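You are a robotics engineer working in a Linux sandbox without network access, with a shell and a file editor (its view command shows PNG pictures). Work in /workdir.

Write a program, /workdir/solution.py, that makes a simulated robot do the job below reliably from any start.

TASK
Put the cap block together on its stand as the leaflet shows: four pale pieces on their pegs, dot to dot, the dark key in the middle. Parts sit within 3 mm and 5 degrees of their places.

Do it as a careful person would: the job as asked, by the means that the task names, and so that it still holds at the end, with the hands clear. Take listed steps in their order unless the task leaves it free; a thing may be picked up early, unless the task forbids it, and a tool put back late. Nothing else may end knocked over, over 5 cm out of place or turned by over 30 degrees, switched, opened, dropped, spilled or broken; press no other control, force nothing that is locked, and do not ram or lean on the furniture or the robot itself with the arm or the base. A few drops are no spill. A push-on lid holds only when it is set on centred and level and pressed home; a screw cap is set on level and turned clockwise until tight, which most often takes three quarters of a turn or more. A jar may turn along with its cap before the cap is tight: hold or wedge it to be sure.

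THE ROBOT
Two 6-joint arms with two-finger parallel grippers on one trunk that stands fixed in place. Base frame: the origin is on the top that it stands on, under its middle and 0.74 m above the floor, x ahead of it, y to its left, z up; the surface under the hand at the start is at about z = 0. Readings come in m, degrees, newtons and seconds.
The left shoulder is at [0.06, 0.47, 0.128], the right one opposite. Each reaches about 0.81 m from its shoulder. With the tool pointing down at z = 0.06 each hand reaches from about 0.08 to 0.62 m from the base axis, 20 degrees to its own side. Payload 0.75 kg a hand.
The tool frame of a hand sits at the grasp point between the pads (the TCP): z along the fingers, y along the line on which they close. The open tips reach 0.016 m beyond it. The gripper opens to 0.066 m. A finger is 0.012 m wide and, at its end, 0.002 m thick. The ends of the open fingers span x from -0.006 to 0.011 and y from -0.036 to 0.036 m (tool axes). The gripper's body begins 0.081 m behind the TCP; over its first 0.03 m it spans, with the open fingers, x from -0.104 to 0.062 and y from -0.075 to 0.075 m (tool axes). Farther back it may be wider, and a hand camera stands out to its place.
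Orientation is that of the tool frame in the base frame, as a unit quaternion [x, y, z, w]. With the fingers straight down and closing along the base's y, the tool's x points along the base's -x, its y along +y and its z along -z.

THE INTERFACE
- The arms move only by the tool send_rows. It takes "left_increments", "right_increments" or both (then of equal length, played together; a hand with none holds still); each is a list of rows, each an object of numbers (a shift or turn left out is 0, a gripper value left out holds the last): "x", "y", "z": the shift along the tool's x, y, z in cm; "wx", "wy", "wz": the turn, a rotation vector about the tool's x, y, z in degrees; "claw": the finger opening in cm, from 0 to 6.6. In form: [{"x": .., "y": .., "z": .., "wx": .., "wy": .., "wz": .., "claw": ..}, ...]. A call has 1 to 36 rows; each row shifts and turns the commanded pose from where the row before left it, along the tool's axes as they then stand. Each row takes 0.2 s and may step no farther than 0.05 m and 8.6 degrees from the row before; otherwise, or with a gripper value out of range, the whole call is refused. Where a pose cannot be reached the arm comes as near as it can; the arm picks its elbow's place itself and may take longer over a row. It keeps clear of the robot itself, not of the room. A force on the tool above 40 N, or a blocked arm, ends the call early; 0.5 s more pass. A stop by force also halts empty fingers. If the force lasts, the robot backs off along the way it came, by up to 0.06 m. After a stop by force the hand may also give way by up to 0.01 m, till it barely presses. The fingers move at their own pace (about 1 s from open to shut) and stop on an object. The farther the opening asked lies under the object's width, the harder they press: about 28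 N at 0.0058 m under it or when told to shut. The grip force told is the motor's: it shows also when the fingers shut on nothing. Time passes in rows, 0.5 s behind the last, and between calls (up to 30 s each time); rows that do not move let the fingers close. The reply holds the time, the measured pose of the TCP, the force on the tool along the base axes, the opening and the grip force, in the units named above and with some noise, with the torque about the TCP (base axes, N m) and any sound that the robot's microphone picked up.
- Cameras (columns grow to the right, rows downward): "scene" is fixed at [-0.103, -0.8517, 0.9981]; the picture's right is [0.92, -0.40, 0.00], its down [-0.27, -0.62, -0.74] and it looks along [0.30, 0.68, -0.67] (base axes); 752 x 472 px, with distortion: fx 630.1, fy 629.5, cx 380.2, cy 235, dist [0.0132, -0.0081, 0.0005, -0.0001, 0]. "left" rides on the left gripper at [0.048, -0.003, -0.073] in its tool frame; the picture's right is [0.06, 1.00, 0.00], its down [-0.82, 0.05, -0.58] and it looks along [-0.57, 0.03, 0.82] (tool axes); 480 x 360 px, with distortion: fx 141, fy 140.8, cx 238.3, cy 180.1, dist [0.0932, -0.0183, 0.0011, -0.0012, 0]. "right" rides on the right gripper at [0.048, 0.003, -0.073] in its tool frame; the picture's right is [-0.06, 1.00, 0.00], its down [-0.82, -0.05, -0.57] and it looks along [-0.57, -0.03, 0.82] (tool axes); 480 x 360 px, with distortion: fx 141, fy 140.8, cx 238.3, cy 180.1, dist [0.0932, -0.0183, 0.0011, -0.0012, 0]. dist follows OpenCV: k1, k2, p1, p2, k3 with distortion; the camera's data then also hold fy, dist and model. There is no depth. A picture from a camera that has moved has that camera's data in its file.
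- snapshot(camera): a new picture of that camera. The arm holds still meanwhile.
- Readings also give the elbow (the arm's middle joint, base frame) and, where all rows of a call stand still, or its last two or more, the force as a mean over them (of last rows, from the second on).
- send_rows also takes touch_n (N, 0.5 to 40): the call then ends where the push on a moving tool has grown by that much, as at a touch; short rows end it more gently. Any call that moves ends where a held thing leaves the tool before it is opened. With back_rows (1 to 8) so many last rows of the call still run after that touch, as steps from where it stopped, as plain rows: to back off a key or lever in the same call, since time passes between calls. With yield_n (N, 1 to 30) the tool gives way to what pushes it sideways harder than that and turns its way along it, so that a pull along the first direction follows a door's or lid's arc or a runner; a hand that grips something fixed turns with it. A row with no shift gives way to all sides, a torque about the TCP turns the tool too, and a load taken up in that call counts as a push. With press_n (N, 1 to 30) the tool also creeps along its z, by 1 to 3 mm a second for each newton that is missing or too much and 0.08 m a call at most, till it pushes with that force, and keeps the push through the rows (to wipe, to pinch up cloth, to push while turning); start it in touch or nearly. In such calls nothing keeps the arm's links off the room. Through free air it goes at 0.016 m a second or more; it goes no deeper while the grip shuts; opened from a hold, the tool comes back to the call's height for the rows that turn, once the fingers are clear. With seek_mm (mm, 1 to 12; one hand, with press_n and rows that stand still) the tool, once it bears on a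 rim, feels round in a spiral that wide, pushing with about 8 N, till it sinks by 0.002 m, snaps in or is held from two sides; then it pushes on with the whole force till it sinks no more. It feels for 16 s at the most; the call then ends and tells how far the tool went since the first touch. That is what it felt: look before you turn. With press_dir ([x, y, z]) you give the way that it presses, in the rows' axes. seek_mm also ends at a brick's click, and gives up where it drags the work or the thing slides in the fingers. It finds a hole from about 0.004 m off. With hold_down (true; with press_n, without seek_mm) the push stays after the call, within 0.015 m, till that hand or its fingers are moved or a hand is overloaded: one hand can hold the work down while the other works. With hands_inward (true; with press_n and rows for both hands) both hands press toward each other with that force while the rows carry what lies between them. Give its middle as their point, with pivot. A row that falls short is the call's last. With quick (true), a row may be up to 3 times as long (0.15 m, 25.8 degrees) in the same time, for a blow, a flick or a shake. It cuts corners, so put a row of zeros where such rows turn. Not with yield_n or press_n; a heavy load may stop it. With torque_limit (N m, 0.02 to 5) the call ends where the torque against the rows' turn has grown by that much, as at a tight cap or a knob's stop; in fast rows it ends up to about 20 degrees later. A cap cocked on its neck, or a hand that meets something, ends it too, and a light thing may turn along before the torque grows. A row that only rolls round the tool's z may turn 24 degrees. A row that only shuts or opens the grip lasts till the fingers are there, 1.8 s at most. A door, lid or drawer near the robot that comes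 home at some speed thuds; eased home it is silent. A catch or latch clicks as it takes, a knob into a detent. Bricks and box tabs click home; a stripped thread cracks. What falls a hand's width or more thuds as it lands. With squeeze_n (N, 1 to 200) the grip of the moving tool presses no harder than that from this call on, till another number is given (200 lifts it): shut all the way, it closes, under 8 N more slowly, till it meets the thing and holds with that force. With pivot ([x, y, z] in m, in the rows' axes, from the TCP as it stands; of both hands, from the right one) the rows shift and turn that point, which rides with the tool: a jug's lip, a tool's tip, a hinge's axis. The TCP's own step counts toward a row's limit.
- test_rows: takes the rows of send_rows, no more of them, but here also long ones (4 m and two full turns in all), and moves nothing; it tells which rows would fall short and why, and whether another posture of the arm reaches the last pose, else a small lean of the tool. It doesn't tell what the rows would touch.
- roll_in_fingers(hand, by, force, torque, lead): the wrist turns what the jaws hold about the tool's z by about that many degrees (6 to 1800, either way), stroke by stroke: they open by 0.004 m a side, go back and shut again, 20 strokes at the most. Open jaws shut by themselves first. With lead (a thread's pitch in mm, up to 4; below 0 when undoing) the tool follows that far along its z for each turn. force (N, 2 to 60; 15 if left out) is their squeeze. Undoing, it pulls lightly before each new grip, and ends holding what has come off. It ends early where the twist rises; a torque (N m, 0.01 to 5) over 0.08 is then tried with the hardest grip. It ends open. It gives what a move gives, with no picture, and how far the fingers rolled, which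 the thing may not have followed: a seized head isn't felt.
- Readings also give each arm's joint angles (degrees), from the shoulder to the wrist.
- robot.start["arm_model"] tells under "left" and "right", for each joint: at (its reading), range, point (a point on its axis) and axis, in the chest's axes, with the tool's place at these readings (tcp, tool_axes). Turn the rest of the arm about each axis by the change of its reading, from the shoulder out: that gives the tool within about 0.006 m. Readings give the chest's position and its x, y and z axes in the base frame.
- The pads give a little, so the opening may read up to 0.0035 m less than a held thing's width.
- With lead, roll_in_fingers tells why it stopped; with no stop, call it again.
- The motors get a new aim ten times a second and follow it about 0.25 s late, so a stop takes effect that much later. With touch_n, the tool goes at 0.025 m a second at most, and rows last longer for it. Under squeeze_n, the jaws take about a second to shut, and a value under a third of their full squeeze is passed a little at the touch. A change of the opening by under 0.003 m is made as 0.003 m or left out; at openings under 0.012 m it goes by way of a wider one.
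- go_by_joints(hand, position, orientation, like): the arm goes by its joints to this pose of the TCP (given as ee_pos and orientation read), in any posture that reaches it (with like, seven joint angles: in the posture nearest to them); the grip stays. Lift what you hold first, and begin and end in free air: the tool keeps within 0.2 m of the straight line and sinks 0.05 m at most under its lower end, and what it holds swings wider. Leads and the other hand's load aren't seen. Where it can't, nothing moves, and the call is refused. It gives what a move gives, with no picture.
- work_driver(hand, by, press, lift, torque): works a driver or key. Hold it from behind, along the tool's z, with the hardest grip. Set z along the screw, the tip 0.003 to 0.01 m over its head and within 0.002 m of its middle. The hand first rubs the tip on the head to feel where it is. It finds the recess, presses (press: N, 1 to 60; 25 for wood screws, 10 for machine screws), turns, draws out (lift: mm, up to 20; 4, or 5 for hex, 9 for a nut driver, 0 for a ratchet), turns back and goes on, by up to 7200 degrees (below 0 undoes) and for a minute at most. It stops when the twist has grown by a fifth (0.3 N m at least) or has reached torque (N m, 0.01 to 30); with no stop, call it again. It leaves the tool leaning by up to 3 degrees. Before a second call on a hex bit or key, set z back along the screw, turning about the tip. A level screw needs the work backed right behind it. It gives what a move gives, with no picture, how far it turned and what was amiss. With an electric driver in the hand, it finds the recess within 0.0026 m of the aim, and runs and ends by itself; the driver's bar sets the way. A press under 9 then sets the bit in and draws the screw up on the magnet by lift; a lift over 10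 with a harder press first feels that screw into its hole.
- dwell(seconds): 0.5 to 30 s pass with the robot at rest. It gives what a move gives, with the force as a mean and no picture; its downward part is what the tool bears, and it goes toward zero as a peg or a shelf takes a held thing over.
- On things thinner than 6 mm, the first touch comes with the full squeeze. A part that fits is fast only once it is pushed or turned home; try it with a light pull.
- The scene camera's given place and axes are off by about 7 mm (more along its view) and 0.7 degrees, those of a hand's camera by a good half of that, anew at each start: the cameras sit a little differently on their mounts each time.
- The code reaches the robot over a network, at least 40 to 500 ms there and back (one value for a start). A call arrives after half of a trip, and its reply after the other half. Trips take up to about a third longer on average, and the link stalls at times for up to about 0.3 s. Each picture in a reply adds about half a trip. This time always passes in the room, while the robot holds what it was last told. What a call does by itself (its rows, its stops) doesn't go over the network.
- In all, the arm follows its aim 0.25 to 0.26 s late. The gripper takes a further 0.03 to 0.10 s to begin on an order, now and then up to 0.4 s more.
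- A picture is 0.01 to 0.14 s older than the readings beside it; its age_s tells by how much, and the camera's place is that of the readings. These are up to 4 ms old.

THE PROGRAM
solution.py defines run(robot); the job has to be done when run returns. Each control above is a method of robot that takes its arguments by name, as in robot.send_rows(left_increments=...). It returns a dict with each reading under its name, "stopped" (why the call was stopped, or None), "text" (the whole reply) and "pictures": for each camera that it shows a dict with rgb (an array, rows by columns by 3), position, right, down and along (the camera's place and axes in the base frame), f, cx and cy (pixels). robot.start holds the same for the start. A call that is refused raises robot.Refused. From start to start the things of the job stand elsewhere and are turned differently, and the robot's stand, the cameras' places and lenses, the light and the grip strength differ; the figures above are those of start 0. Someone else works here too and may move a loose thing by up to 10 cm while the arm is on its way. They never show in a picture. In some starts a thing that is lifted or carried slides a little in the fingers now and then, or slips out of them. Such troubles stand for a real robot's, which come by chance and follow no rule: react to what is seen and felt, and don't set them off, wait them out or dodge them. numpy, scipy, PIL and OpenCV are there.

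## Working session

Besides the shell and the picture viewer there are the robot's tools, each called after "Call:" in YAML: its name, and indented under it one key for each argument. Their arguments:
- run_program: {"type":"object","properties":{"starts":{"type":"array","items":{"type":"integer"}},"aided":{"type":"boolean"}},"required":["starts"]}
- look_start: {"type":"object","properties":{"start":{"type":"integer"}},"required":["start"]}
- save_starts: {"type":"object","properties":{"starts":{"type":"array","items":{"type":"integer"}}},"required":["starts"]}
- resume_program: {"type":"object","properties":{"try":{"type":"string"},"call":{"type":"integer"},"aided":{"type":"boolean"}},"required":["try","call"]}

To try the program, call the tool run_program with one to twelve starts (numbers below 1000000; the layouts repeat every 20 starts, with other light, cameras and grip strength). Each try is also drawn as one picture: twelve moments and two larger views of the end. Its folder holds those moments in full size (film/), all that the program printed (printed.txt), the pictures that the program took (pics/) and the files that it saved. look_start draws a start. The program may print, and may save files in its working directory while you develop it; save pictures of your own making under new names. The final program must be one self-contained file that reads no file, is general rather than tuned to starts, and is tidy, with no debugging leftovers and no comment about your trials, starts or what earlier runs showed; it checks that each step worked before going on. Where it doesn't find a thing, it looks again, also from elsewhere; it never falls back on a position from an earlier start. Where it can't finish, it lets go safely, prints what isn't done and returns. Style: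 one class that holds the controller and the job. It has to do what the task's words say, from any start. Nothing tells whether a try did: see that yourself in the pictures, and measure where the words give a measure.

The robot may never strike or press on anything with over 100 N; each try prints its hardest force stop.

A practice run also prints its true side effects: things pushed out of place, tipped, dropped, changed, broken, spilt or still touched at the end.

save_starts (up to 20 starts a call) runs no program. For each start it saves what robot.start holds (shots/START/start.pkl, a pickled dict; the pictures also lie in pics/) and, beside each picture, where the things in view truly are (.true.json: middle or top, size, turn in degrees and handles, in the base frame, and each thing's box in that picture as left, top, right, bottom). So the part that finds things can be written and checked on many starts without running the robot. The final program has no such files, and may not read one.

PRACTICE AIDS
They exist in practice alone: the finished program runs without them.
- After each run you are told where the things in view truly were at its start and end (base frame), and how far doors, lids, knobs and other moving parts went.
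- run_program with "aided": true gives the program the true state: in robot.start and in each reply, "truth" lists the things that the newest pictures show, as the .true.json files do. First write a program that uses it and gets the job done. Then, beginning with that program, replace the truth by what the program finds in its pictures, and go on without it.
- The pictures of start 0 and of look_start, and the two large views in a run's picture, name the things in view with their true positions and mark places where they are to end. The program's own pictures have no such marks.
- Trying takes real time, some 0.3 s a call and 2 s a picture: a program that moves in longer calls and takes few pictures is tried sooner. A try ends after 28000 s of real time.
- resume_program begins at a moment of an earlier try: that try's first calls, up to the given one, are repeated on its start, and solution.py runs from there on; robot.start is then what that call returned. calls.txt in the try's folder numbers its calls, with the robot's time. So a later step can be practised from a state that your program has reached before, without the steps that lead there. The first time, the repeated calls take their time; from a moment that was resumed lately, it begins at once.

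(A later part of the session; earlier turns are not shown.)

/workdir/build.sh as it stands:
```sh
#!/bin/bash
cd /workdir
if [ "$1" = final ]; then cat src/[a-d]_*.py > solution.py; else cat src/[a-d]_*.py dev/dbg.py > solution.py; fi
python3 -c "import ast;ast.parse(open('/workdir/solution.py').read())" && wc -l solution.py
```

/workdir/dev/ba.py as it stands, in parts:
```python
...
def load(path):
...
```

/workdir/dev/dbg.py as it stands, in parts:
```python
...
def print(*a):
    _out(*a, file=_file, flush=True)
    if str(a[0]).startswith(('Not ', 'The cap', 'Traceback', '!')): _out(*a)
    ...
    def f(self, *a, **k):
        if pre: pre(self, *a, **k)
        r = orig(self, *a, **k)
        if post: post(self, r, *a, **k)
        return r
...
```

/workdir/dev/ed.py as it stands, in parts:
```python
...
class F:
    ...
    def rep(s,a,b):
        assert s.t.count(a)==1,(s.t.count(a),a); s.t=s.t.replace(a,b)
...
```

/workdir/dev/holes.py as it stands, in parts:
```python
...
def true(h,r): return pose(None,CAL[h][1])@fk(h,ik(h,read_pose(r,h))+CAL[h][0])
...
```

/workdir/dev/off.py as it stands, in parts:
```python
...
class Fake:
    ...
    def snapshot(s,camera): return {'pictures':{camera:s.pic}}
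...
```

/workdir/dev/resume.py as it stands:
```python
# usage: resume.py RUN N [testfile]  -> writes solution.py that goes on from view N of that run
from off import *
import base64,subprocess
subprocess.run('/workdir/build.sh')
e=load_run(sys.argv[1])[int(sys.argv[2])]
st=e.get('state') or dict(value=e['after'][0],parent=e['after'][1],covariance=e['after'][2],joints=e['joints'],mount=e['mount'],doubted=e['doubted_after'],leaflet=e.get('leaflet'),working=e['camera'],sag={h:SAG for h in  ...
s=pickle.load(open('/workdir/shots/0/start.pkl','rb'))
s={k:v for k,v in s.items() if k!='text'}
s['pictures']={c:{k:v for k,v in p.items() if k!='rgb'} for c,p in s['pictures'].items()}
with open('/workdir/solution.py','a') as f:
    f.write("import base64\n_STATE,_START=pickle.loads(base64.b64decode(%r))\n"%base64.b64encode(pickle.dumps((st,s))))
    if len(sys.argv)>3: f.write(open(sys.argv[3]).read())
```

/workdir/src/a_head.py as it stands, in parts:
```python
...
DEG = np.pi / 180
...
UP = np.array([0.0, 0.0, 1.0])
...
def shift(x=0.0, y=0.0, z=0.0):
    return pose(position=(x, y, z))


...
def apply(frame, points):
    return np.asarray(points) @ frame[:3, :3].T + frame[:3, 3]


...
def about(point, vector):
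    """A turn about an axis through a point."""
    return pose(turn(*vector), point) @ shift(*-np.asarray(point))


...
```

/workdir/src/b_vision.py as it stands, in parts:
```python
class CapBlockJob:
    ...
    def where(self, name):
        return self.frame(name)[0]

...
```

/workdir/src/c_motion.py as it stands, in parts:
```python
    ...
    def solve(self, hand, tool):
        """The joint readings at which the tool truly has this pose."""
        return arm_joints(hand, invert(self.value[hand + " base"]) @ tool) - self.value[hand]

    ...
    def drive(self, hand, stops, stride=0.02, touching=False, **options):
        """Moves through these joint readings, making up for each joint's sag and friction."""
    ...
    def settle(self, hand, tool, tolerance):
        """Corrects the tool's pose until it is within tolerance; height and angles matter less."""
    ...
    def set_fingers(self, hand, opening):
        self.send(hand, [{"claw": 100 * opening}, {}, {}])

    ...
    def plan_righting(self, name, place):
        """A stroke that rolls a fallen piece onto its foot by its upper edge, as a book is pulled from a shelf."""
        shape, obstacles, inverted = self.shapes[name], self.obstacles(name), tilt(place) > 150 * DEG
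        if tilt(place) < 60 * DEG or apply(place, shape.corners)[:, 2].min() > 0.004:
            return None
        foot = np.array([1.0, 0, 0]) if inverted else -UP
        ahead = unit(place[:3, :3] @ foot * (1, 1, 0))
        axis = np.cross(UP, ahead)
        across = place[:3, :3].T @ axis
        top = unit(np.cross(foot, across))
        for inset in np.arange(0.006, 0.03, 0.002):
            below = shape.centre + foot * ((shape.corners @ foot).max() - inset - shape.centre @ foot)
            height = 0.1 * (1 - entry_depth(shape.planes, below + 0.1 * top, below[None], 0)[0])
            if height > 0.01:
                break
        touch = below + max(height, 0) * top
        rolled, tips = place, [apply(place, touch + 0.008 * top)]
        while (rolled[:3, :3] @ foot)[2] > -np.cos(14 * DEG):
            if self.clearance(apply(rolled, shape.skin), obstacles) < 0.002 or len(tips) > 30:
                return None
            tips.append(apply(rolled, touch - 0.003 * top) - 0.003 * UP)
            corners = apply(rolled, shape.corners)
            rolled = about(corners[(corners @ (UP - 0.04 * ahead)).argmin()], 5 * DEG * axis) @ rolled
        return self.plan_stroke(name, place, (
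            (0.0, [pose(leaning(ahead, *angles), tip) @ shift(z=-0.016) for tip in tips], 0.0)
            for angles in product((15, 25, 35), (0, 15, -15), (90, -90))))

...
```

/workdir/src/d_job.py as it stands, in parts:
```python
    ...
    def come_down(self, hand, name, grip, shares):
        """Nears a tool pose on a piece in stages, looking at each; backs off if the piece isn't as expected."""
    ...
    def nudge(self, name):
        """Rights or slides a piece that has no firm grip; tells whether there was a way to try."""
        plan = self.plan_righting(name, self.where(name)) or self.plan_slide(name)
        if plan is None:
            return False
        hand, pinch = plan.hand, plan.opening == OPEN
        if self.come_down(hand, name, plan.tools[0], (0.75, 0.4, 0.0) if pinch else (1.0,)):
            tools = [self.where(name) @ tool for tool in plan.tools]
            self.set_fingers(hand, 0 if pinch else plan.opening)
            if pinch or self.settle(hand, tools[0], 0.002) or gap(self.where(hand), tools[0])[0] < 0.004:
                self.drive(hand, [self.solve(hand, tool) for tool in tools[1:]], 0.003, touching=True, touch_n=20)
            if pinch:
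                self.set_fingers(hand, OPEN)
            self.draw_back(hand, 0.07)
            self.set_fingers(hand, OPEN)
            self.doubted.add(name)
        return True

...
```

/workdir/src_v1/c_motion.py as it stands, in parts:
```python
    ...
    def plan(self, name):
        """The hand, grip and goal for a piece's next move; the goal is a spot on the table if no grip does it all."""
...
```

```bash
cd /workdir; for r in 113 115 119 112; do echo == $r; grep -E -B3 -A3 'STOP|TEXT' runs/018_start$r/dbg.txt | grep -v ' see ' | cut -c1-200 | sed -n 1,40p; done
```

```text
== 113
  #126 fingers right 0.0 0.0 17.6
  #127 t395 drive r   at [ 318.12 -238.39   73.23] miss [-0.16  2.07  0.59] [-0.06 -0.12  0.17] F[-1.  0.  2.]  
  #128 t397 drive r   at [ 318.15 -239.3    72.97] miss [-0.13  1.16  0.33] [ 0.4   0.09 -0.25] F[ 3.  3. -0.]  
  STOP stopped in row 9 (right hand): the force on the tool changed by as much as was asked; the commanded pose now l
  #130 t400 drive r T at [ 318.95 -239.43   65.11] miss [ 41.64 -26.64  34.99] [ 0.13 -0.22  0.5 ] F[-2. -2.  3.] STOPPED 
  #131 t403 drive r   at [ 305.16 -230.9   132.99] miss [ 1.66 -0.96  0.28] [ 0.09  0.35 -0.14] F[ 1.  0. -3.]  
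  #132 fingers right 0.066 0.0659 0.0
FIND nape
--
  #161 fingers right 0.0 0.0 18.7
  #162 t483 drive r   at [ 318.83 -241.51   72.99] miss [-0.24 -1.15  0.08] [ 0.08 -0.17 -0.05] F[-0.  1.  2.]  
  STOP stopped in row 12 (right hand): the force on the tool changed by as much as was asked; the commanded pose now 
  #164 t487 drive r T at [ 319.4  -240.33   65.48] miss [ 38.73 -30.99  35.04] [-0.14 -1.   -0.44] F[-1. -1. -0.] STOPPED 
  #165 t490 drive r   at [ 305.11 -227.97  134.43] miss [0.57 1.2  1.46] [ 0.27 -0.26 -0.18] F[ 2.  1. -2.]  
  #166 fingers right 0.066 0.0659 0.0
FIND nape
--
  #178 fingers right 0.0 0.0 17.5
  #179 t523 drive r   at [ 318.58 -237.95   72.36] miss [-0.24  2.14 -0.36] [-0.23 -0.05  0.14] F[0. 0. 2.]  
  #180 t525 drive r   at [ 317.83 -239.27   72.29] miss [-0.99  0.83 -0.44] [0.24 0.06 0.14] F[2. 4. 0.]  
  STOP stopped in row 9 (right hand): the force on the tool changed by as much as was asked; the commanded pose now l
  #182 t528 drive r T at [ 319.27 -239.59   65.74] miss [ 38.75 -30.62  35.66] [ 0.72 -0.43  0.42] F[1. 1. 3.] STOPPED 
  #183 t531 drive r   at [ 305.95 -231.27  134.39] miss [ 1.53 -1.82  1.  ] [ 0.47  0.12 -0.19] F[ 0. -0. -3.]  
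  #184 fingers right 0.066 0.0659 0.1
FIND nape
--
  #196 fingers right 0.0 0.0 17.2
  #197 t565 drive r   at [ 319.03 -240.36   72.97] miss [ 0.15 -0.2   0.26] [ 0.08 -0.13 -0.03] F[0. 0. 2.]  
  STOP stopped in row 9 (right hand): the force on the tool changed by as much as was asked; the commanded pose now l
  #199 t568 drive r T at [ 319.94 -239.39   65.21] miss [ 39.24 -30.26  35.1 ] [ 0.08 -0.65  0.05] F[-2. -2.  3.] STOPPED 
  #200 t571 drive r   at [ 305.7  -227.73  130.78] miss [ 0.49  0.69 -1.97] [-0.19 -0.1  -0.19] F[ 1. -0. -2.]  
  #201 fingers right 0.066 0.0659 0.0
FIND nape
== 115
  #167 fingers right 0.0 0.0 18.4
  #168 t486 drive r   at [ 189.63 -343.02   72.95] miss [ 1.03 -0.12  0.07] [ 0.05  0.18 -0.14] F[-0.  0.  2.]  
  STOP stopped in row 8 (right hand): the force on the tool changed by as much as was asked; the commanded pose now l
  #170 t489 drive r T at [ 189.57 -343.26   64.22] miss [-40.11  26.79  33.73] [ 0.31 -0.38  0.11] F[ 2.  2. -1.] STOPPED 
  #171 t492 drive r   at [ 202.06 -353.32  132.44] miss [-2.28 -0.42  0.48] [-0.09 -0.36  0.29] F[ 1.  1. -3.]  
  #172 fingers right 0.066 0.0661 0.0
FIND nape
--
  #184 fingers right 0.0 0.0 21.4
  #185 t524 drive r   at [ 188.82 -343.16   72.95] miss [ 0.54 -0.18 -0.14] [-0.03 -0.15 -0.09] F[1. 0. 2.]  
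  STOP stopped in row 9 (right hand): the force on the tool changed by as much as was asked; the commanded pose now l
  #187 t527 drive r T at [ 188.75 -342.34   63.87] miss [-40.72  27.66  33.01] [0.27 0.2  0.27] F[1. 1. 0.] STOPPED 
  #188 t530 drive r   at [ 203.79 -352.3   132.23] miss [-0.46 -0.12  0.81] [ 0.21 -0.39  0.56] F[-1. -0. -3.]  
  #189 fingers right 0.066 0.0661 0.0
FIND nape
--
  #201 fingers right 0.0 0.0 21.6
  #202 t561 drive r   at [ 188.91 -343.35   73.23] miss [ 0.74 -0.56  0.16] [ 0.14 -0.08  0.02] F[-0. -0.  3.]  
  STOP stopped in row 9 (right hand): the force on the tool changed by as much as was asked; the commanded pose now l
  #204 t564 drive r T at [ 189.29 -342.98   63.71] miss [-40.22  26.84  32.85] [ 0.16 -0.04 -0.25] F[2. 1. 1.] STOPPED 
  #205 t567 drive r   at [ 203.33 -353.68  131.54] miss [-0.93 -0.87  0.17] [ 0.01 -0.3   0.22] F[ 0.  1. -3.]  
  #206 fingers right 0.066 0.0661 0.0
FIND nape
--
  #218 fingers right 0.0 0.0 21.2
  #219 t598 drive r   at [ 189.19 -343.19   73.96] miss [ 0.92 -0.45  1.06] [-0.01 -0.16 -0.18] F[-0. -0.  2.]  
  STOP stopped in row 9 (right hand): the force on the tool changed by as much as was asked; the commanded pose now l
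  #221 t602 drive r T at [ 189.07 -342.77   63.8 ] miss [-40.55  27.    33.26] [ 0.42  0.14 -0.  ] F[1. 2. 1.] STOPPED 
  #222 t605 drive r   at [ 202.76 -352.85  130.87] miss [-1.4  -0.02 -0.53] [ 0.41 -0.35  0.11] F[ 0.  1. -3.]  
  #223 fingers right 0.066 0.0661 0.0
FIND nape
--
  #235 fingers right 0.0 0.0 20.7
  #236 t636 drive r   at [ 189.12 -342.41   73.03] miss [ 0.88  0.24 -0.03] [-0.12  0.15 -0.31] F[ 0. -1.  2.]  
  STOP stopped in row 8 (right hand): the force on the tool changed by as much as was asked; the commanded pose now l
  #238 t639 drive r T at [ 188.94 -342.51   63.74] miss [-40.5   27.17  32.91] [ 0.34 -0.06 -0.07] F[ 2.  1. -0.] STOPPED 
  #239 t642 drive r   at [ 203.16 -353.75  131.88] miss [-0.81 -1.32  0.5 ] [ 0.44 -0.38  0.27] F[-0.  1. -3.]  
  #240 fingers right 0.066 0.0661 0.2
FIND nape
--
== 119
  #62 fingers right 0.0 0.0 24.2
  #63 t186 drive r   at [ 292.6  -307.67   72.04] miss [-0.16 -0.58 -0.03] [0.07 0.17 0.05] F[0. 1. 3.]  
  STOP stopped in row 9 (right hand): the force on the tool changed by as much as was asked; the commanded pose now l
  #65 t189 drive r T at [ 295.8  -305.37   66.62] miss [ 36.68 -33.96  37.46] [ 0.24 -0.87  0.38] F[-0.  0.  1.] STOPPED 
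  #66 t192 drive r   at [ 270.05 -305.1   133.76] miss [0.54 0.53 2.26] [ 0.43 -0.33  0.14] F[ 1. -0. -2.]  
  #67 fingers right 0.066 0.0661 0.1
FIND nape
--
  #77 fingers right 0.0 0.0 24.4
  #78 t218 drive r   at [ 294.91 -306.47   73.2 ] miss [ 0.3  -0.44  0.78] [ 0.18  0.01 -0.16] F[-0.  1.  2.]  
  STOP stopped in row 9 (right hand): the force on the tool changed by as much as was asked; the commanded pose now l
  #80 t222 drive r T at [ 297.51 -304.78   66.98] miss [ 36.39 -34.32  37.34] [ 0.21 -1.06  0.35] F[-1. -0.  2.] STOPPED 
  #81 t224 drive r   at [ 270.75 -304.63  133.34] miss [-0.37  0.1   1.53] [ 0.32 -0.26  0.42] F[ 1.  0. -2.]  
  #82 fingers right 0.066 0.0655 0.1
FIND nape
--
  #92 fingers right 0.0 0.0 25.8
  #93 t250 drive r   at [ 296.34 -304.13   72.2 ] miss [-0.58  0.41 -0.16] [-0.29 -0.11  0.35] F[1. 1. 2.]  
  STOP stopped in row 9 (right hand): the force on the tool changed by as much as was asked; the commanded pose now l
  #95 t254 drive r T at [ 299.6  -302.65   67.25] miss [ 36.07 -33.95  37.74] [ 0.32 -0.89  0.5 ] F[-3. -1. -1.] STOPPED 
  #96 t256 drive r   at [ 273.55 -302.76  134.49] miss [0.11 0.17 2.32] [ 0.37 -0.23  0.23] F[ 0.  0. -1.]  
  #97 fingers right 0.066 0.0661 0.1
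FIND nape
--
  #107 fingers right 0.0 0.0 25.6
  #108 t282 drive r   at [ 298.22 -303.13   72.33] miss [-0.68  0.32 -0.08] [-0.42  0.    0.02] F[ 0. -0.  2.]  
  STOP stopped in row 9 (right hand): the force on the tool changed by as much as was asked; the commanded pose now l
  #110 t286 drive r T at [ 302.12 -301.66   66.82] miss [ 36.59 -34.24  37.21] [ 0.45 -0.79  0.17] F[-0.  1.  0.] STOPPED 
  #111 t288 drive r   at [ 275.95 -301.36  134.06] miss [-0.11  0.58  2.28] [ 0.5  -0.32  0.3 ] F[ 0.  2. -3.]  
  #112 fingers right 0.066 0.0655 0.0
FIND nape
--
  #124 fingers right 0.0 0.0 25.7
  #125 t320 drive r   at [ 301.23 -301.78   71.94] miss [-0.28  0.1  -0.37] [0.12 0.07 0.05] F[1. 0. 2.]  
  STOP stopped in row 9 (right hand): the force on the tool changed by as much as was asked; the commanded pose now l
  #127 t324 drive r T at [ 304.3  -300.55   67.01] miss [ 36.   -34.93  37.51] [ 0.21 -0.99  0.21] F[-1. -1. -0.] STOPPED 
  #128 t327 drive r   at [ 278.11 -299.98  134.36] miss [0.05 0.42 2.46] [ 0.37 -0.25  0.12] F[-0. -0. -3.]  
  #129 fingers right 0.066 0.0661 0.0
FIND nape
--
== 112
```

```bash
cd /workdir; for r in runs/018_*; do echo == $r; awk '/^NUDGE/{s="";d=""} /STOP /{s="STOP " $4} /drive . T/{d=$0} /^!     (right)/{sub(/.*miss/,"",d); print substr($0,1,70), s, substr(d,1,70)} /^! TOPPLED/{print substr($0,1,80)}' $r/dbg.txt; done; sed -n 1,12p runs/018_start113/printed.txt | cut -c1-250
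```

```text
== runs/018_start111
! TOPPLED nape [-1  0  0] [ 120. -248.   43.] [-0.  0.  1.]
! TOPPLED black side [ 0 -1  0] [333. 308.  43.] [-0. -0.  1.]
! TOPPLED key [1 0 0] [ 98. -58.  22.] [-0.99 -0.01  0.11]
! TOPPLED key [0 1 0] [ 378. -197.   24.] [ 0. -1.  0.]
!     right True [ 375. -190.   24.] [-0. -1.  0.]   [ 0.82 -0.42  0.9 ] [-0.58  0.19 -0.29] F[-1. -1.  2.]  
!     right True [ 412. -200.   24.] [-0.01 -1.   -0.  ]   [-0.24  1.68 -1.24] [ 0.17 -0.17 -0.11] F[-0.  0.  1.]  
!     right True [ 416. -204.   23.] [-0.   -1.   -0.01]   [ 1.57 -0.18  1.07] [-0.13  0.27 -0.34] F[1. 0. 2.]  
!     right True [ 406. -193.   24.] [ 0. -1. -0.]   [1.67 0.62 0.66] [ 0.31 -0.18  0.1 ] F[-0.  0.  2.]  
!     right True [ 402. -185.   23.] [ 0.   -1.   -0.01]   [ 0.94 -2.3  -0.25] [-0.09  0.02 -0.02] F[ 0. -0.  2.]  
! TOPPLED brow [-1  0  0] [142. 113.  43.] [0. 0. 1.]
== runs/018_start112
! TOPPLED brow [1 0 0] [267. 244.  43.] [-0.  0.  1.]
! TOPPLED key [1 0 0] [390. -26.  21.] [-0.99  0.04  0.13]
!     right True [393. -20.  21.] [-0.99  0.    0.13]   [1.18 1.93 5.53] [ 0.52 -0.3  -0.27] F[1. 1. 1.]  
!     right True [390. -29.  21.] [-0.99 -0.01  0.1 ]   [1.18 0.88 5.26] [ 0.75 -0.73  0.04] F[1. 1. 2.]  
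!     right True [387. -38.  22.] [-1.   -0.    0.09]   [1.51 1.36 3.8 ] [ 0.46 -0.74  0.15] F[-1. -1.  0.]  
!     right True [386. -42.  22.] [-1.    0.01  0.09]   [1.16 0.4  1.82] [ 0.43 -0.31  0.07] F[-0. -1.  2.]  
!     right True [384. -51.  21.] [-1.   -0.    0.09]   [-0.36 -0.12  2.04] [ 0.19 -0.08 -0.01] F[-1.  0.  1.]  
!     right True [382. -58.  22.] [-1.   -0.    0.09]   [1.33 0.87 0.54] [ 0.34 -0.23  0.22] F[ 0. -0.  2.]  
! TOPPLED nape [-1  0  0] [ 312. -303.   43.] [-0.  0.  1.]
== runs/018_start113
! TOPPLED nape [ 0 -1  0] [ 356. -262.   25.] [0.01 1.   0.01]
!     right True [ 352. -263.   24.] [-0.01  1.   -0.  ]   [ 0.24 -1.    0.14] [-0.32 -0.09 -0.15] F[0. 1. 2.]  
!     right True [ 353. -264.   25.] [-0.01  1.    0.  ] STOP row  [ 41.64 -26.64  34.99] [ 0.13 -0.22  0.5 ] F[-2. -2.  3.] STOPPED 
!     right True [ 351. -266.   25.] [-0.01  1.    0.01]   [-0.59 -0.29 -0.24] [ 0.23 -0.29  0.18] F[ 1. -0.  2.]  
!     right True [ 351. -266.   25.] [-0.01  1.    0.  ] STOP row  [ 38.73 -30.99  35.04] [-0.14 -1.   -0.44] F[-1. -1. -0.] STOPPED 
!     right True [ 351. -266.   25.] [-0.    1.    0.01] STOP row  [ 38.75 -30.62  35.66] [ 0.72 -0.43  0.42] F[1. 1. 3.] STOPPED 
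!     right True [ 351. -266.   25.] [-0.  1.  0.] STOP row  [ 39.24 -30.26  35.1 ] [ 0.08 -0.65  0.05] F[-2. -2.  3.] STOPPED 
! TOPPLED key [ 0 -1  0] [437. 230.  25.] [-0. -1. -0.]
!     right True [405. 240.  24.] [ 0.02 -1.    0.02]   [ 1.16 -0.44  0.42] [-0.19  0.04  0.13] F[ 1. -1.  6.]  
!     right True [396. 239.  24.] [ 0.01 -1.    0.01]   [1.01 0.22 0.74] [-0.06  0.04  0.2 ] F[ 1. -2.  1.]  
!     right True [411. 241.  25.] [ 0.02 -1.    0.  ]   [0.76 0.14 0.86] [-0.12 -0.25  0.1 ] F[ 0. -1.  2.]  
!     right True [411. 241.  25.] [ 0.02 -1.    0.  ]  
! TOPPLED brow [0 1 0] [269. 293.  25.] [-0.01 -1.   -0.  ]
!     right True [262. 234.  44.] [-0.01 -0.01  1.  ]   [ 0.2  -1.3   0.22] [ 0.18 -0.07 -0.13] F[-1.  3.  1.]  
! TOPPLED green side [ 0 -1  0] [219. -79.  43.] [-0. -0.  1.]
== runs/018_start114
! TOPPLED nape [0 1 0] [ 147. -133.   25.] [-0.   -1.    0.03]
!     right True [ 145. -135.   25.] [-0.01 -1.    0.  ]   [-1.6   0.12  0.48] [0.05 0.04 0.19] F[ 1. -1.  2.]  
!     right True [ 147. -139.   25.] [-0.01 -1.   -0.  ]   [0.8  1.45 0.68] [0.02 0.01 0.42] F[0. 1. 2.]  
!     right True [ 148. -143.   25.] [-0. -1.  0.]   [-2.08  0.26 -0.37] [-0.12 -0.01  0.36] F[-0.  0.  2.]  
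!     right True [ 149. -146.   25.] [-0.   -1.    0.01]   [-0.3   1.49 -0.88] [ 0.16 -0.17  0.07] F[0. 1. 2.]  
!     right True [ 146. -152.   25.] [-0.01 -1.    0.01]   [-1.09 -0.68 -0.63] [0.01 0.11 0.22] F[2. 1. 0.]  
!     right True [ 191. -175.   43.] [-0.  0.  1.]   [-1.92 -0.27 -1.65] [-0.33  0.26  0.49] F[0. 1. 1.]  
! TOPPLED green side [0 1 0] [ 421. -148.   43.] [0. 0. 1.]
! TOPPLED brow [-1  0  0] [170. 169.  43.] [0. 0. 1.]
! TOPPLED key [ 0 -1  0] [486. 147.  44.] [ 0. -0.  1.]
! TOPPLED key [0 1 0] [498.  95.  24.] [-0.   -1.   -0.01]
!     right True [485. 153.  44.] [0. 0. 1.]   [0.48 0.14 0.73] [-0.22 -0.02 -0.06] F[-2.  0.  2.]  
! TOPPLED black side [ 0 -1  0] [263. 405.  43.] [-0.  0.  1.]
== runs/018_start115
! TOPPLED brow [1 0 0] [316.  79.  43.] [ 0. -0.  1.]
! TOPPLED black side [ 0 -1  0] [474. 253.  43.] [-0.  0.  1.]
! TOPPLED key [0 1 0] [405. 124.  24.] [ 0.   -1.   -0.01]
!     right True [404. 144.  24.] [-0.01 -1.   -0.01]   [-0.07 -1.08 -1.3 ] [0.08 0.14 0.33] F[-7.  4. -0.]  
!     right True [459. 136.  44.] [0. 0. 1.]   [-0.71  0.61 -0.34] [ 0.09  0.13 -0.09] F[-5.  3.  0.]  
! TOPPLED nape [0 1 0] [ 154. -321.   25.] [ 0. -1.  0.]
!     right True [ 154. -321.   25.] [-0. -1. -0.] STOP row  [-40.11  26.79  33.73] [ 0.31 -0.38  0.11] F[ 2.  2. -1.] STOPPED 
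!     right True [ 154. -321.   25.] [-0. -1. -0.] STOP row  [-40.72  27.66  33.01] [0.27 0.2  0.27] F[1. 1. 0.] STOPPED 
!     right True [ 154. -320.   25.] [-0. -1.  0.] STOP row  [-40.22  26.84  32.85] [ 0.16 -0.04 -0.25] F[2. 1. 1.] STOPPED 
!     right True [ 154. -320.   25.] [-0. -1. -0.] STOP row  [-40.55  27.    33.26] [ 0.42  0.14 -0.  ] F[1. 2. 1.] STOPPED 
!     right True [ 154. -320.   25.] [-0. -1. -0.] STOP row  [-40.5   27.17  32.91] [ 0.34 -0.06 -0.07] F[ 2.  1. -0.] STOPPED 
!     right True [ 155. -320.   25.] [-0. -1. -0.] STOP row  [-40.45  27.31  32.47] [-0.1  -0.27 -0.28] F[1. 0. 2.] STOPPED 
! TOPPLED key [0 1 0] [401. 137.  24.] [-0.05 -1.    0.  ]
!     right True [454. 140.  44.] [0. 0. 1.]   [-0.69  0.29 -1.44] [ 0.27 -0.05  0.07] F[-5.  3.  1.]  
== runs/018_start119
! TOPPLED nape [ 0 -1  0] [ 324. -334.   25.] [-0.01  1.    0.01]
!     right True [ 326. -333.   25.] [-0.    1.    0.01] STOP row  [ 36.68 -33.96  37.46] [ 0.24 -0.87  0.38] F[-0.  0.  1.] STOPPED 
!     right True [ 328. -332.   25.] [-0.    1.    0.01] STOP row  [ 36.39 -34.32  37.34] [ 0.21 -1.06  0.35] F[-1. -0.  2.] STOPPED 
!     right True [ 330. -331.   25.] [-0.01  1.    0.01] STOP row  [ 36.07 -33.95  37.74] [ 0.32 -0.89  0.5 ] F[-3. -1. -1.] STOPPED 
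!     right True [ 332. -329.   25.] [-0.01  1.    0.01] STOP row  [ 36.59 -34.24  37.21] [ 0.45 -0.79  0.17] F[-0.  1.  0.] STOPPED 
!     right True [ 335. -328.   25.] [-0.01  1.    0.01] STOP row  [ 36.   -34.93  37.51] [ 0.21 -0.99  0.21] F[-1. -1. -0.] STOPPED 
!     right True [ 336. -327.   25.] [-0.    1.    0.01] STOP row  [ 35.68 -35.67  37.97] [ 0.18 -0.92  0.56] F[ 0. -0.  0.] STOPPED 
! TOPPLED black side [ 0 -1  0] [261. 387.  43.] [-0.  0.  1.]
! TOPPLED brow [-1  0  0] [ 59. 164.  43.] [0. 0. 1.]
! TOPPLED key [-1  0  0] [324. 158.  22.] [-0.99 -0.01  0.15]
! TOPPLED key [0 1 0] [260. 239.  24.] [ 0.   -1.   -0.01]
!     right True [254. 232.  24.] [ 0.   -1.   -0.01]   [ 0.37 -2.16  1.22] [-0.32 -0.3   0.16] F[-0. -0.  1.]  
!     right True [247. 224.  24.] [-0.   -1.   -0.01]   [ 0.4  -0.47 -0.31] [0.02 0.02 0.17] F[-0.  2.  1.]  
!     right True [240. 215.  24.] [-0.   -1.   -0.01]   [ 0.78 -0.65 -0.23] [-0.25 -0.04  0.25] F[0. 2. 3.]  
!     right True [240. 215.  24.] [-0.   -1.   -0.01]  
!     right True [240. 215.  24.] [-0.   -1.   -0.01]  
!     right True [239. 212.  23.] [-0.99 -0.01  0.12]  
! TOPPLED nape [ 0 -1  0] [ 356. -262.   25.] [0.01 1.   0.01]
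!     right True [ 352. -263.   24.] [-0.01  1.   -0.  ]
!     right True [ 353. -264.   25.] [-0.01  1.    0.  ]
!     right True [ 351. -266.   25.] [-0.01  1.    0.01]
!     right True [ 351. -266.   25.] [-0.01  1.    0.  ]
!     right True [ 351. -266.   25.] [-0.    1.    0.01]
!     right True [ 351. -266.   25.] [-0.  1.  0.]
! TOPPLED key [ 0 -1  0] [437. 230.  25.] [-0. -1. -0.]
!     slide True [419. 244.  24.] [ 0.02 -1.    0.02]
!     right True [405. 240.  24.] [ 0.02 -1.    0.02]
!     right True [396. 239.  24.] [ 0.01 -1.    0.01]
!     slide True [418. 244.  25.] [ 0.01 -1.    0.02]
```

```bash
cd /workdir; grep -n -B2 -A14 '^NUDGE' runs/018_start114/dbg.txt | cut -c1-190 | sed -n 18,60p; python3 - <<'E'
import json
print(json.dumps(json.load(open('/workdir/shots/0/pics/000_scene.true.json')))[:1500])
E
grep -n -B3 -A12 'TOPPLED key \[0 1 0\]' runs/018_start119/dbg.txt | cut -c1-170
```

```text
--
149-! TOPPLED nape [0 1 0] [ 147. -133.   25.] [-0.   -1.    0.03]
150-PLAN nape ASIDE [ 147.14 -132.51   24.93] None
151:NUDGE nape [ 147.14 -132.51   24.93] [-0.   -1.    0.03]
152-  route 7 top 0.151 cpu 0.5
153-  #82 t243 drive r   at [ 182.99 -164.63   96.42] miss [0.12 0.16 1.97] [ 0.06 -0.06 -0.08] F[-0.  0.  2.]  
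154-  refit key True 27 32
155-  keyev 50.3 -165
156- #83 see right {'st': '65/81', 'br': '10/10', 'na': '90/93', 'gr': '40/46', 'bl': '17/17', 'ke': '27/32'} ['bl', 'gr', 'ke', 'na', 'st']  
157-  refit key True 26 32
158-  keyev 47.8 -165
159- #84 see right {'st': '66/81', 'br': '10/10', 'na': '91/93', 'gr': '41/46', 'bl': '17/17', 'ke': '26/32'} ['bl', 'gr', 'ke', 'na', 'st']  
160-  #85 fingers right 0.0 0.0 24.6
161-  #86 t248 drive r   at [ 180.28 -159.57   72.27] miss [ 2.17  0.74 -0.13] [ 0.06  0.29 -0.16] F[0. 1. 2.]  
162-  #87 t249 drive r   at [ 177.89 -159.25   71.99] miss [-0.22  1.05 -0.41] [ 0.1  -0.07 -0.19] F[ 3.  4. -1.]  
163-  #88 t256 drive r T at [ 211.26 -191.79   33.39] miss [-1.6   0.12  0.48] [0.05 0.04 0.19] F[ 1. -1.  2.]  
164-  #89 t259 drive r   at [ 224.01 -203.55  102.33] miss [ 0.01 -0.76  1.  ] [-0.04 -0.3  -0.24] F[ 0.  1. -4.]  
165-  #90 fingers right 0.066 0.066 0.1
--
244-!     right True [ 145. -135.   25.] [-0.01 -1.    0.  ]
245-PLAN nape ASIDE [ 145.18 -134.52   25.31] None
246:NUDGE nape [ 145.18 -134.52   25.31] [-0.01 -1.    0.  ]
247-  route 8 top 0.155 cpu 0.6
248-  #132 t405 drive r   at [ 180.82 -164.18   94.26] miss [-0.43 -0.42  0.62] [-0.04  0.14 -0.16] F[ 1. -0.  2.]  
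249-  keyev 84.9 -165
250- #133 see right {'st': '66/81', 'br': '11/12', 'na': '92/94', 'gr': '39/41', 'bl': '26/26', 'ke': '28/32'} ['bl', 'gr', 'ke', 'na', 'st']  
251-  keyev 83.1 -165
252- #134 see right {'st': '69/81', 'br': '11/12', 'na': '90/93', 'gr': '39/41', 'bl': '26/26', 'ke': '28/32'} ['bl', 'gr', 'ke', 'na', 'st']  
253-  #135 fingers right 0.0 0.0 22.8
254-  #136 t410 drive r   at [ 176.86 -160.61   72.7 ] miss [-0.16 -0.19 -0.26] [-0.01  0.02 -0.31] F[-0.  0.  2.]  
255-  #137 t417 drive r T at [ 216.27 -190.05   31.12] miss [0.8  1.45 0.68] [0.02 0.01 0.42] F[0. 1. 2.]  
256-  #138 t420 drive r   at [ 231.37 -201.03  100.44] miss [1.14 0.22 1.65] [ 0.03 -0.42 -0.  ] F[ 0.  1. -2.]  
257-  #139 fingers right 0.066 0.0656 0.1
258-FIND nape
259-  route 10 top 0.247 cpu 0.1
260-  #140 t426 drive r   at [ 154.02 -107.01  246.08] miss [ 1.3  -1.38 -0.92] [-0.05  0.48  0.04] F[-1. -4. -2.]  
--
271-!     right True [ 147. -139.   25.] [-0.01 -1.   -0.  ]
272-PLAN nape ASIDE [ 146.82 -139.23   25.29] None
273:NUDGE nape [ 146.82 -139.23   25.29] [-0.01 -1.   -0.  ]
274-  route 8 top 0.155 cpu 0.6
275-  #146 t440 drive r   at [ 183.94 -167.38   92.49] miss [-0.23 -0.76 -1.27] [ 0.21  0.06 -0.04] F[-1. -0.  1.]  
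276-  refit key True 26 32
{"time_s": 0.0, "things": [{"name": "brow piece", "centre": [0.185, 0.204, 0.044], "size": [0.049, 0.079, 0.087], "yaw": -63.0, "tilt": 0, "foot_top_z": [0.0, 0.087], "box": [292, 200, 330, 251]}, {"name": "nape piece", "centre": [0.223, -0.235, 0.043], "size": [0.049, 0.078, 0.086], "yaw": -3.0, "tilt": 0, "foot_top_z": [0.0, 0.086], "box": [392, 347, 426, 398]}, {"name": "side piece", "centre": [0.442, 0.098, 0.043], "size": [0.054, 0.183, 0.087], "yaw": 10.0, "tilt": 0, "foot_top_z": [0.0, 0.087], "box": [411, 198, 464, 257]}, {"name": "side piece", "centre": [0.379, 0.379, 0.043], "size": [0.054, 0.183, 0.087], "yaw": -37.0, "tilt": 0, "foot_top_z": [0.0, 0.087], "box": [340, 142, 371, 198]}, {"name": "block key", "centre": [0.496, 0.238, 0.044], "size": [0.049, 0.052, 0.088], "yaw": 10.0, "tilt": 0, "foot_top_z": [0.0, 0.088], "box": [414, 164, 440, 203]}, {"name": "cap block leaflet", "centre": [0.65, -0.102, 0.133], "size": [0.42, 0.193, 0.265], "yaw": -90.0, "tilt": 0, "foot_top_z": [0.0, 0.265], "box": [469, 117, 676, 353]}]}
390-  route 9 top 0.195 cpu 0.1
391-  #233 t575 drive l   at [169.51 205.81 140.15] miss [-1.41 -1.48 -0.54] [-0.32 -0.28 -0.31] F[-1. -1.  2.]  
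392- #234 see left {'st': '50/59', 'br': '3/5', 'gr': '22/23', 'bl': '16/16', 'ke': '81/84'} ['bl', 'gr', 'ke', 'st']  
393:! TOPPLED key [0 1 0] [260. 239.  24.] [ 0.   -1.   -0.01]
394-PLAN key ASIDE [260.05 239.41  23.84] None
395-NUDGE key [260.05 239.41  23.84] [ 0.   -1.   -0.01]
396-  route 10 top 0.154 cpu 0.9
397-  #235 t581 drive l   at [226.45 205.99  92.09] miss [-0.34 -0.26 -0.11] [-0.02  0.14 -0.07] F[-0. -1.  2.]  
398- #236 see left {'st': '32/35', 'br': '1/1', 'bl': '80/81', 'ke': '78/82'} ['bl', 'ke', 'st']  
399- #237 see left {'st': '32/35', 'br': '1/1', 'bl': '80/81', 'ke': '77/82'} ['bl', 'ke', 'st']  
400-  #238 fingers left 0.0 0.0 26.2
401-  #239 t585 drive l   at [230.23 210.18  72.64] miss [-0.25  0.03 -0.02] [-0.01  0.33 -0.11] F[-1.  0.  2.]  
402-  #240 t591 drive l T at [195.94 172.9   31.91] miss [ 0.37 -2.16  1.22] [-0.32 -0.3   0.16] F[-0. -0.  1.]  
403-  #241 t594 drive l   at [183.4  159.97  99.78] miss [ 0.61 -0.82  0.19] [-0.08 -0.47  0.21] F[ 1. -2. -2.]  
404-  #242 fingers left 0.066 0.0661 0.0
405-FIND key
```

```bash
cd /workdir/dev; export OMP_NUM_THREADS=1; cat > x2.py <<'E'

def _truth(job, word):
    r = job.robot.snapshot(camera='scene')
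    t = r['truth']; t = t['things'] if isinstance(t, dict) else t
    return [(np.array(x['centre'])*1000, x['tilt']) for x in t if word in x['name']]
def _test(job):
    name = 'nape'; plan = job.plan_righting(name, job.where(name)); hand = plan.hand
    job.come_down(hand, name, plan.tools[0], (1.0,))
    tools = [job.where(name) @ tool for tool in plan.tools]; job.set_fingers(hand, 0); job.settle(hand, tools[0], 0.002)
    ahead = -job.where(name)[:3, 2]
    print('! toolz', tools[0][:3,2], tools[0][:3,0], 'ahead', ahead, _truth(job, name))
    for k in range(1, len(tools)):
        job.drive(hand, [job.solve(hand, tools[k])], 0.003, touching=True)
        print('!', k, apply(job.where(hand), (0,0,.016))*1000, (job.where(hand)-tools[k])[:3,3]*1000, job.reply[hand+'_wrist_force'], _truth(job, name))
E
python3 resume.py 018_start114 134 x2.py
```

```text
1586 solution.py
```

Call:
resume_program:
  try: "018_start114"
  call: 134
  aided: true

```text
start 114: the program ran to its end; ended at 448 s after 38 calls; force stops 0; side effects: none; picture: runs/019_start114/film.png
truly, at the start (base frame, m): brow piece middle [0.239, 0.152, 0.044], turned -103.0 degrees; nape piece middle [0.191, -0.172, 0.043], turned -43.0 degrees; side piece middle [0.385, -0.096, 0.043], turned 120.0 degrees; side piece middle [0.34, 0.393, 0.043], turned 171.0 degrees; block key middle [0.415, 0.201, 0.044], turned 104.0 degrees
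truly, at the end (base frame, m): brow piece middle [0.239, 0.152, 0.044], turned -103.0 degrees; nape piece middle [0.145, -0.14, 0.025], turned -59.0 degrees; side piece middle [0.385, -0.096, 0.043], turned 120.0 degrees; side piece middle [0.34, 0.393, 0.043], turned 171.0 degrees; block key middle [0.415, 0.201, 0.044], turned 104.0 degrees
! toolz [-0.2   0.16 -0.97] [-0.63 -0.78 -0.  ] ahead [ 0.78 -0.63  0.  ] [(array([ 141., -136.,   25.]), 90)]
! 1 [ 174.41 -155.93   48.25] [0.48 1.85 4.8 ] [-0.4, -3.1, 11.3] [(array([ 141., -136.,   25.]), 90)]
! 2 [ 174.59 -155.96   48.26] [-2.41  4.29  4.42] [-0.8, 2.8, 9.9] [(array([ 141., -136.,   25.]), 90)]
! 3 [ 176.75 -157.33   48.27] [-3.48  5.48  4.42] [-1.4, 1.7, 12.9] [(array([ 142., -137.,   27.]), 87)]
! 4 [ 182.66 -161.55   48.27] [-0.72  3.84  4.78] [-0.8, 0.8, 14.1] [(array([ 146., -140.,   32.]), 79)]
! 5 [ 189.54 -166.17   47.27] [2.97 1.79 4.51] [2.1, -0.1, 12.4] [(array([ 150., -143.,   38.]), 70)]
! 6 [ 192.06 -168.01   46.37] [2.41 2.48 4.67] [0.7, -0.6, 7.5] [(array([ 152., -144.,   40.]), 66)]
! 7 [ 195.6  -171.01   44.58] [2.93 1.9  4.28] [3.3, -0.8, 8.5] [(array([ 156., -147.,   43.]), 60)]
! 8 [ 199.41 -173.69   40.18] [3.84 1.64 1.63] [1.7, -0.5, 5.0] [(array([ 159., -149.,   47.]), 49)]
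! 9 [ 201.84 -175.31   37.79] [3.48 2.28 1.28] [1.4, -0.4, 4.7] [(array([ 162., -152.,   48.]), 44)]
! 10 [ 202.31 -177.39   36.  ] [1.37 2.27 1.82] [2.5, 0.9, 1.6] [(array([ 164., -153.,   49.]), 41)]
! 11 [ 202.36 -179.53   32.61] [-0.98  2.12  1.06] [-0.3, -0.4, 1.1] [(array([ 145., -140.,   25.]), 90)]
! 12 [ 204.82 -181.59   30.82] [-0.72  1.93  2.15] [1.7, 0.6, 1.3] [(array([ 145., -140.,   25.]), 90)]
! 13 [ 207.6  -184.02   26.33] [0.01 1.19 0.79] [1.2, 1.2, 1.6] [(array([ 145., -140.,   25.]), 90)]
! 14 [ 209.28 -185.72   23.34] [-0.13  0.97  1.15] [0.1, 0.7, 2.4] [(array([ 145., -140.,   25.]), 90)]
! 15 [ 209.93 -186.29   20.15] [-1.06  1.65  1.49] [0.0, 0.5, 1.4] [(array([ 145., -140.,   25.]), 90)]
! 16 [ 211.41 -186.71   15.66] [-0.94  2.34  0.7 ] [-0.3, 0.8, 1.8] [(array([ 145., -140.,   25.]), 90)]
cpu 1
```

```bash
cd /workdir/src; PYTHONPATH=../dev python3 - <<'E'
from ed import F
with F('c_motion.py') as f:
    f.rep('''            rolled = about(corners[(corners @ (UP - 0.04 * ahead)).argmin()], 5 * DEG * axis) @ rolled
''','''            rolled = about(corners[(corners @ (UP - 0.04 * ahead)).argmin()], 5 * DEG * axis) @ rolled
            rolled = shift(*-0.002 * ahead * ((rolled[:3, :3] @ foot)[2] < -0.5)) @ rolled
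''')
    f.rep('''"""A stroke that rolls a fallen piece onto its foot by its upper edge, as a book is pulled from a shelf."""''',
    '''"""A stroke that rolls a fallen piece onto its foot by its upper edge, as a book is pulled from a shelf.

        Part way up the foot starts to slide in under the piece, and the fingertips follow it.
        """''')
with F('d_job.py') as f:
    f.rep("0.003, touching=True, touch_n=20)", "0.003, touching=True, touch_n=30)")
E
cd ../dev;  export OMP_NUM_THREADS=1; python3 resume.py 018_start114 134 x2.py
```

```text
1590 solution.py
```

Call:
resume_program:
  try: "018_start114"
  call: 134
  aided: true

```text
start 114: the program ran to its end; ended at 448 s after 38 calls; force stops 0; side effects: block nape is still touched; picture: runs/020_start114/film.png
truly, at the start (base frame, m): brow piece middle [0.239, 0.152, 0.044], turned -103.0 degrees; nape piece middle [0.191, -0.172, 0.043], turned -43.0 degrees; side piece middle [0.385, -0.096, 0.043], turned 120.0 degrees; side piece middle [0.34, 0.393, 0.043], turned 171.0 degrees; block key middle [0.415, 0.201, 0.044], turned 104.0 degrees
truly, at the end (base frame, m): brow piece middle [0.239, 0.152, 0.044], turned -103.0 degrees; nape piece middle [0.168, -0.159, 0.044], turned -41.0 degrees; side piece middle [0.385, -0.096, 0.043], turned 120.0 degrees; side piece middle [0.34, 0.393, 0.043], turned 171.0 degrees; block key middle [0.415, 0.201, 0.044], turned 104.0 degrees
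! toolz [-0.2   0.16 -0.97] [-0.63 -0.78 -0.  ] ahead [ 0.78 -0.63  0.  ] [(array([ 141., -136.,   25.]), 90)]
! 1 [ 174.15 -155.26   48.32] [0.23 2.42 4.87] [0.2, -3.1, 13.3] [(array([ 141., -136.,   25.]), 90)]
! 2 [ 174.35 -155.32   48.23] [-2.66  4.86  4.39] [1.0, 2.8, 12.9] [(array([ 141., -136.,   25.]), 90)]
! 3 [ 175.66 -156.32   48.53] [-4.52  6.43  4.68] [-2.6, 0.7, 12.7] [(array([ 142., -137.,   26.]), 88)]
! 4 [ 182.36 -161.35   48.63] [-1.05  4.01  5.16] [-0.5, 0.7, 13.6] [(array([ 146., -140.,   33.]), 78)]
! 5 [ 188.72 -165.54   47.64] [2.14 2.35 4.87] [0.5, 0.1, 11.6] [(array([ 150., -143.,   38.]), 70)]
! 6 [ 192.71 -168.75   46.24] [3.07 1.64 4.53] [2.2, -0.3, 8.2] [(array([ 153., -145.,   41.]), 64)]
! 7 [ 196.95 -171.82   44.15] [4.28 0.96 3.84] [2.8, -2.8, 9.2] [(array([ 157., -148.,   44.]), 58)]
! 8 [ 197.41 -172.44   39.65] [3.45 1.53 1.08] [2.4, 0.4, 5.2] [(array([ 158., -149.,   47.]), 47)]
! 9 [ 197.28 -172.69   37.15] [2.14 2.3  0.62] [1.8, -0.7, 3.4] [(array([ 159., -150.,   49.]), 41)]
! 10 [ 197.45 -172.87   36.86] [1.28 2.94 2.66] [1.1, 1.1, 2.9] [(array([ 159., -150.,   49.]), 40)]
! 11 [ 196.96 -175.47   32.67] [-0.11  1.05  1.1 ] [1.1, 0.6, 1.7] [(array([ 161., -152.,   50.]), 32)]
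! 12 [ 197.28 -176.03   29.08] [-0.43  1.1   0.39] [0.4, -0.8, 1.6] [(array([ 164., -155.,   50.]), 25)]
! 13 [ 198.49 -176.25   25.78] [0.26 1.3  0.23] [-0.1, -1.0, 1.4] [(array([ 171., -161.,   46.]), 8)]
! 14 [ 199.15 -177.02   23.39] [0.67 0.72 1.18] [0.0, 0.1, 1.9] [(array([ 172., -161.,   46.]), 7)]
! 15 [ 199.95 -176.38   19.99] [1.39 1.36 1.33] [1.3, 0.3, 1.8] [(array([ 171., -161.,   46.]), 8)]
! 16 [ 198.42 -176.28   16.5 ] [0.07 1.29 1.54] [1.1, 0.7, 1.3] [(array([ 168., -159.,   44.]), 2)]
cpu 1
```

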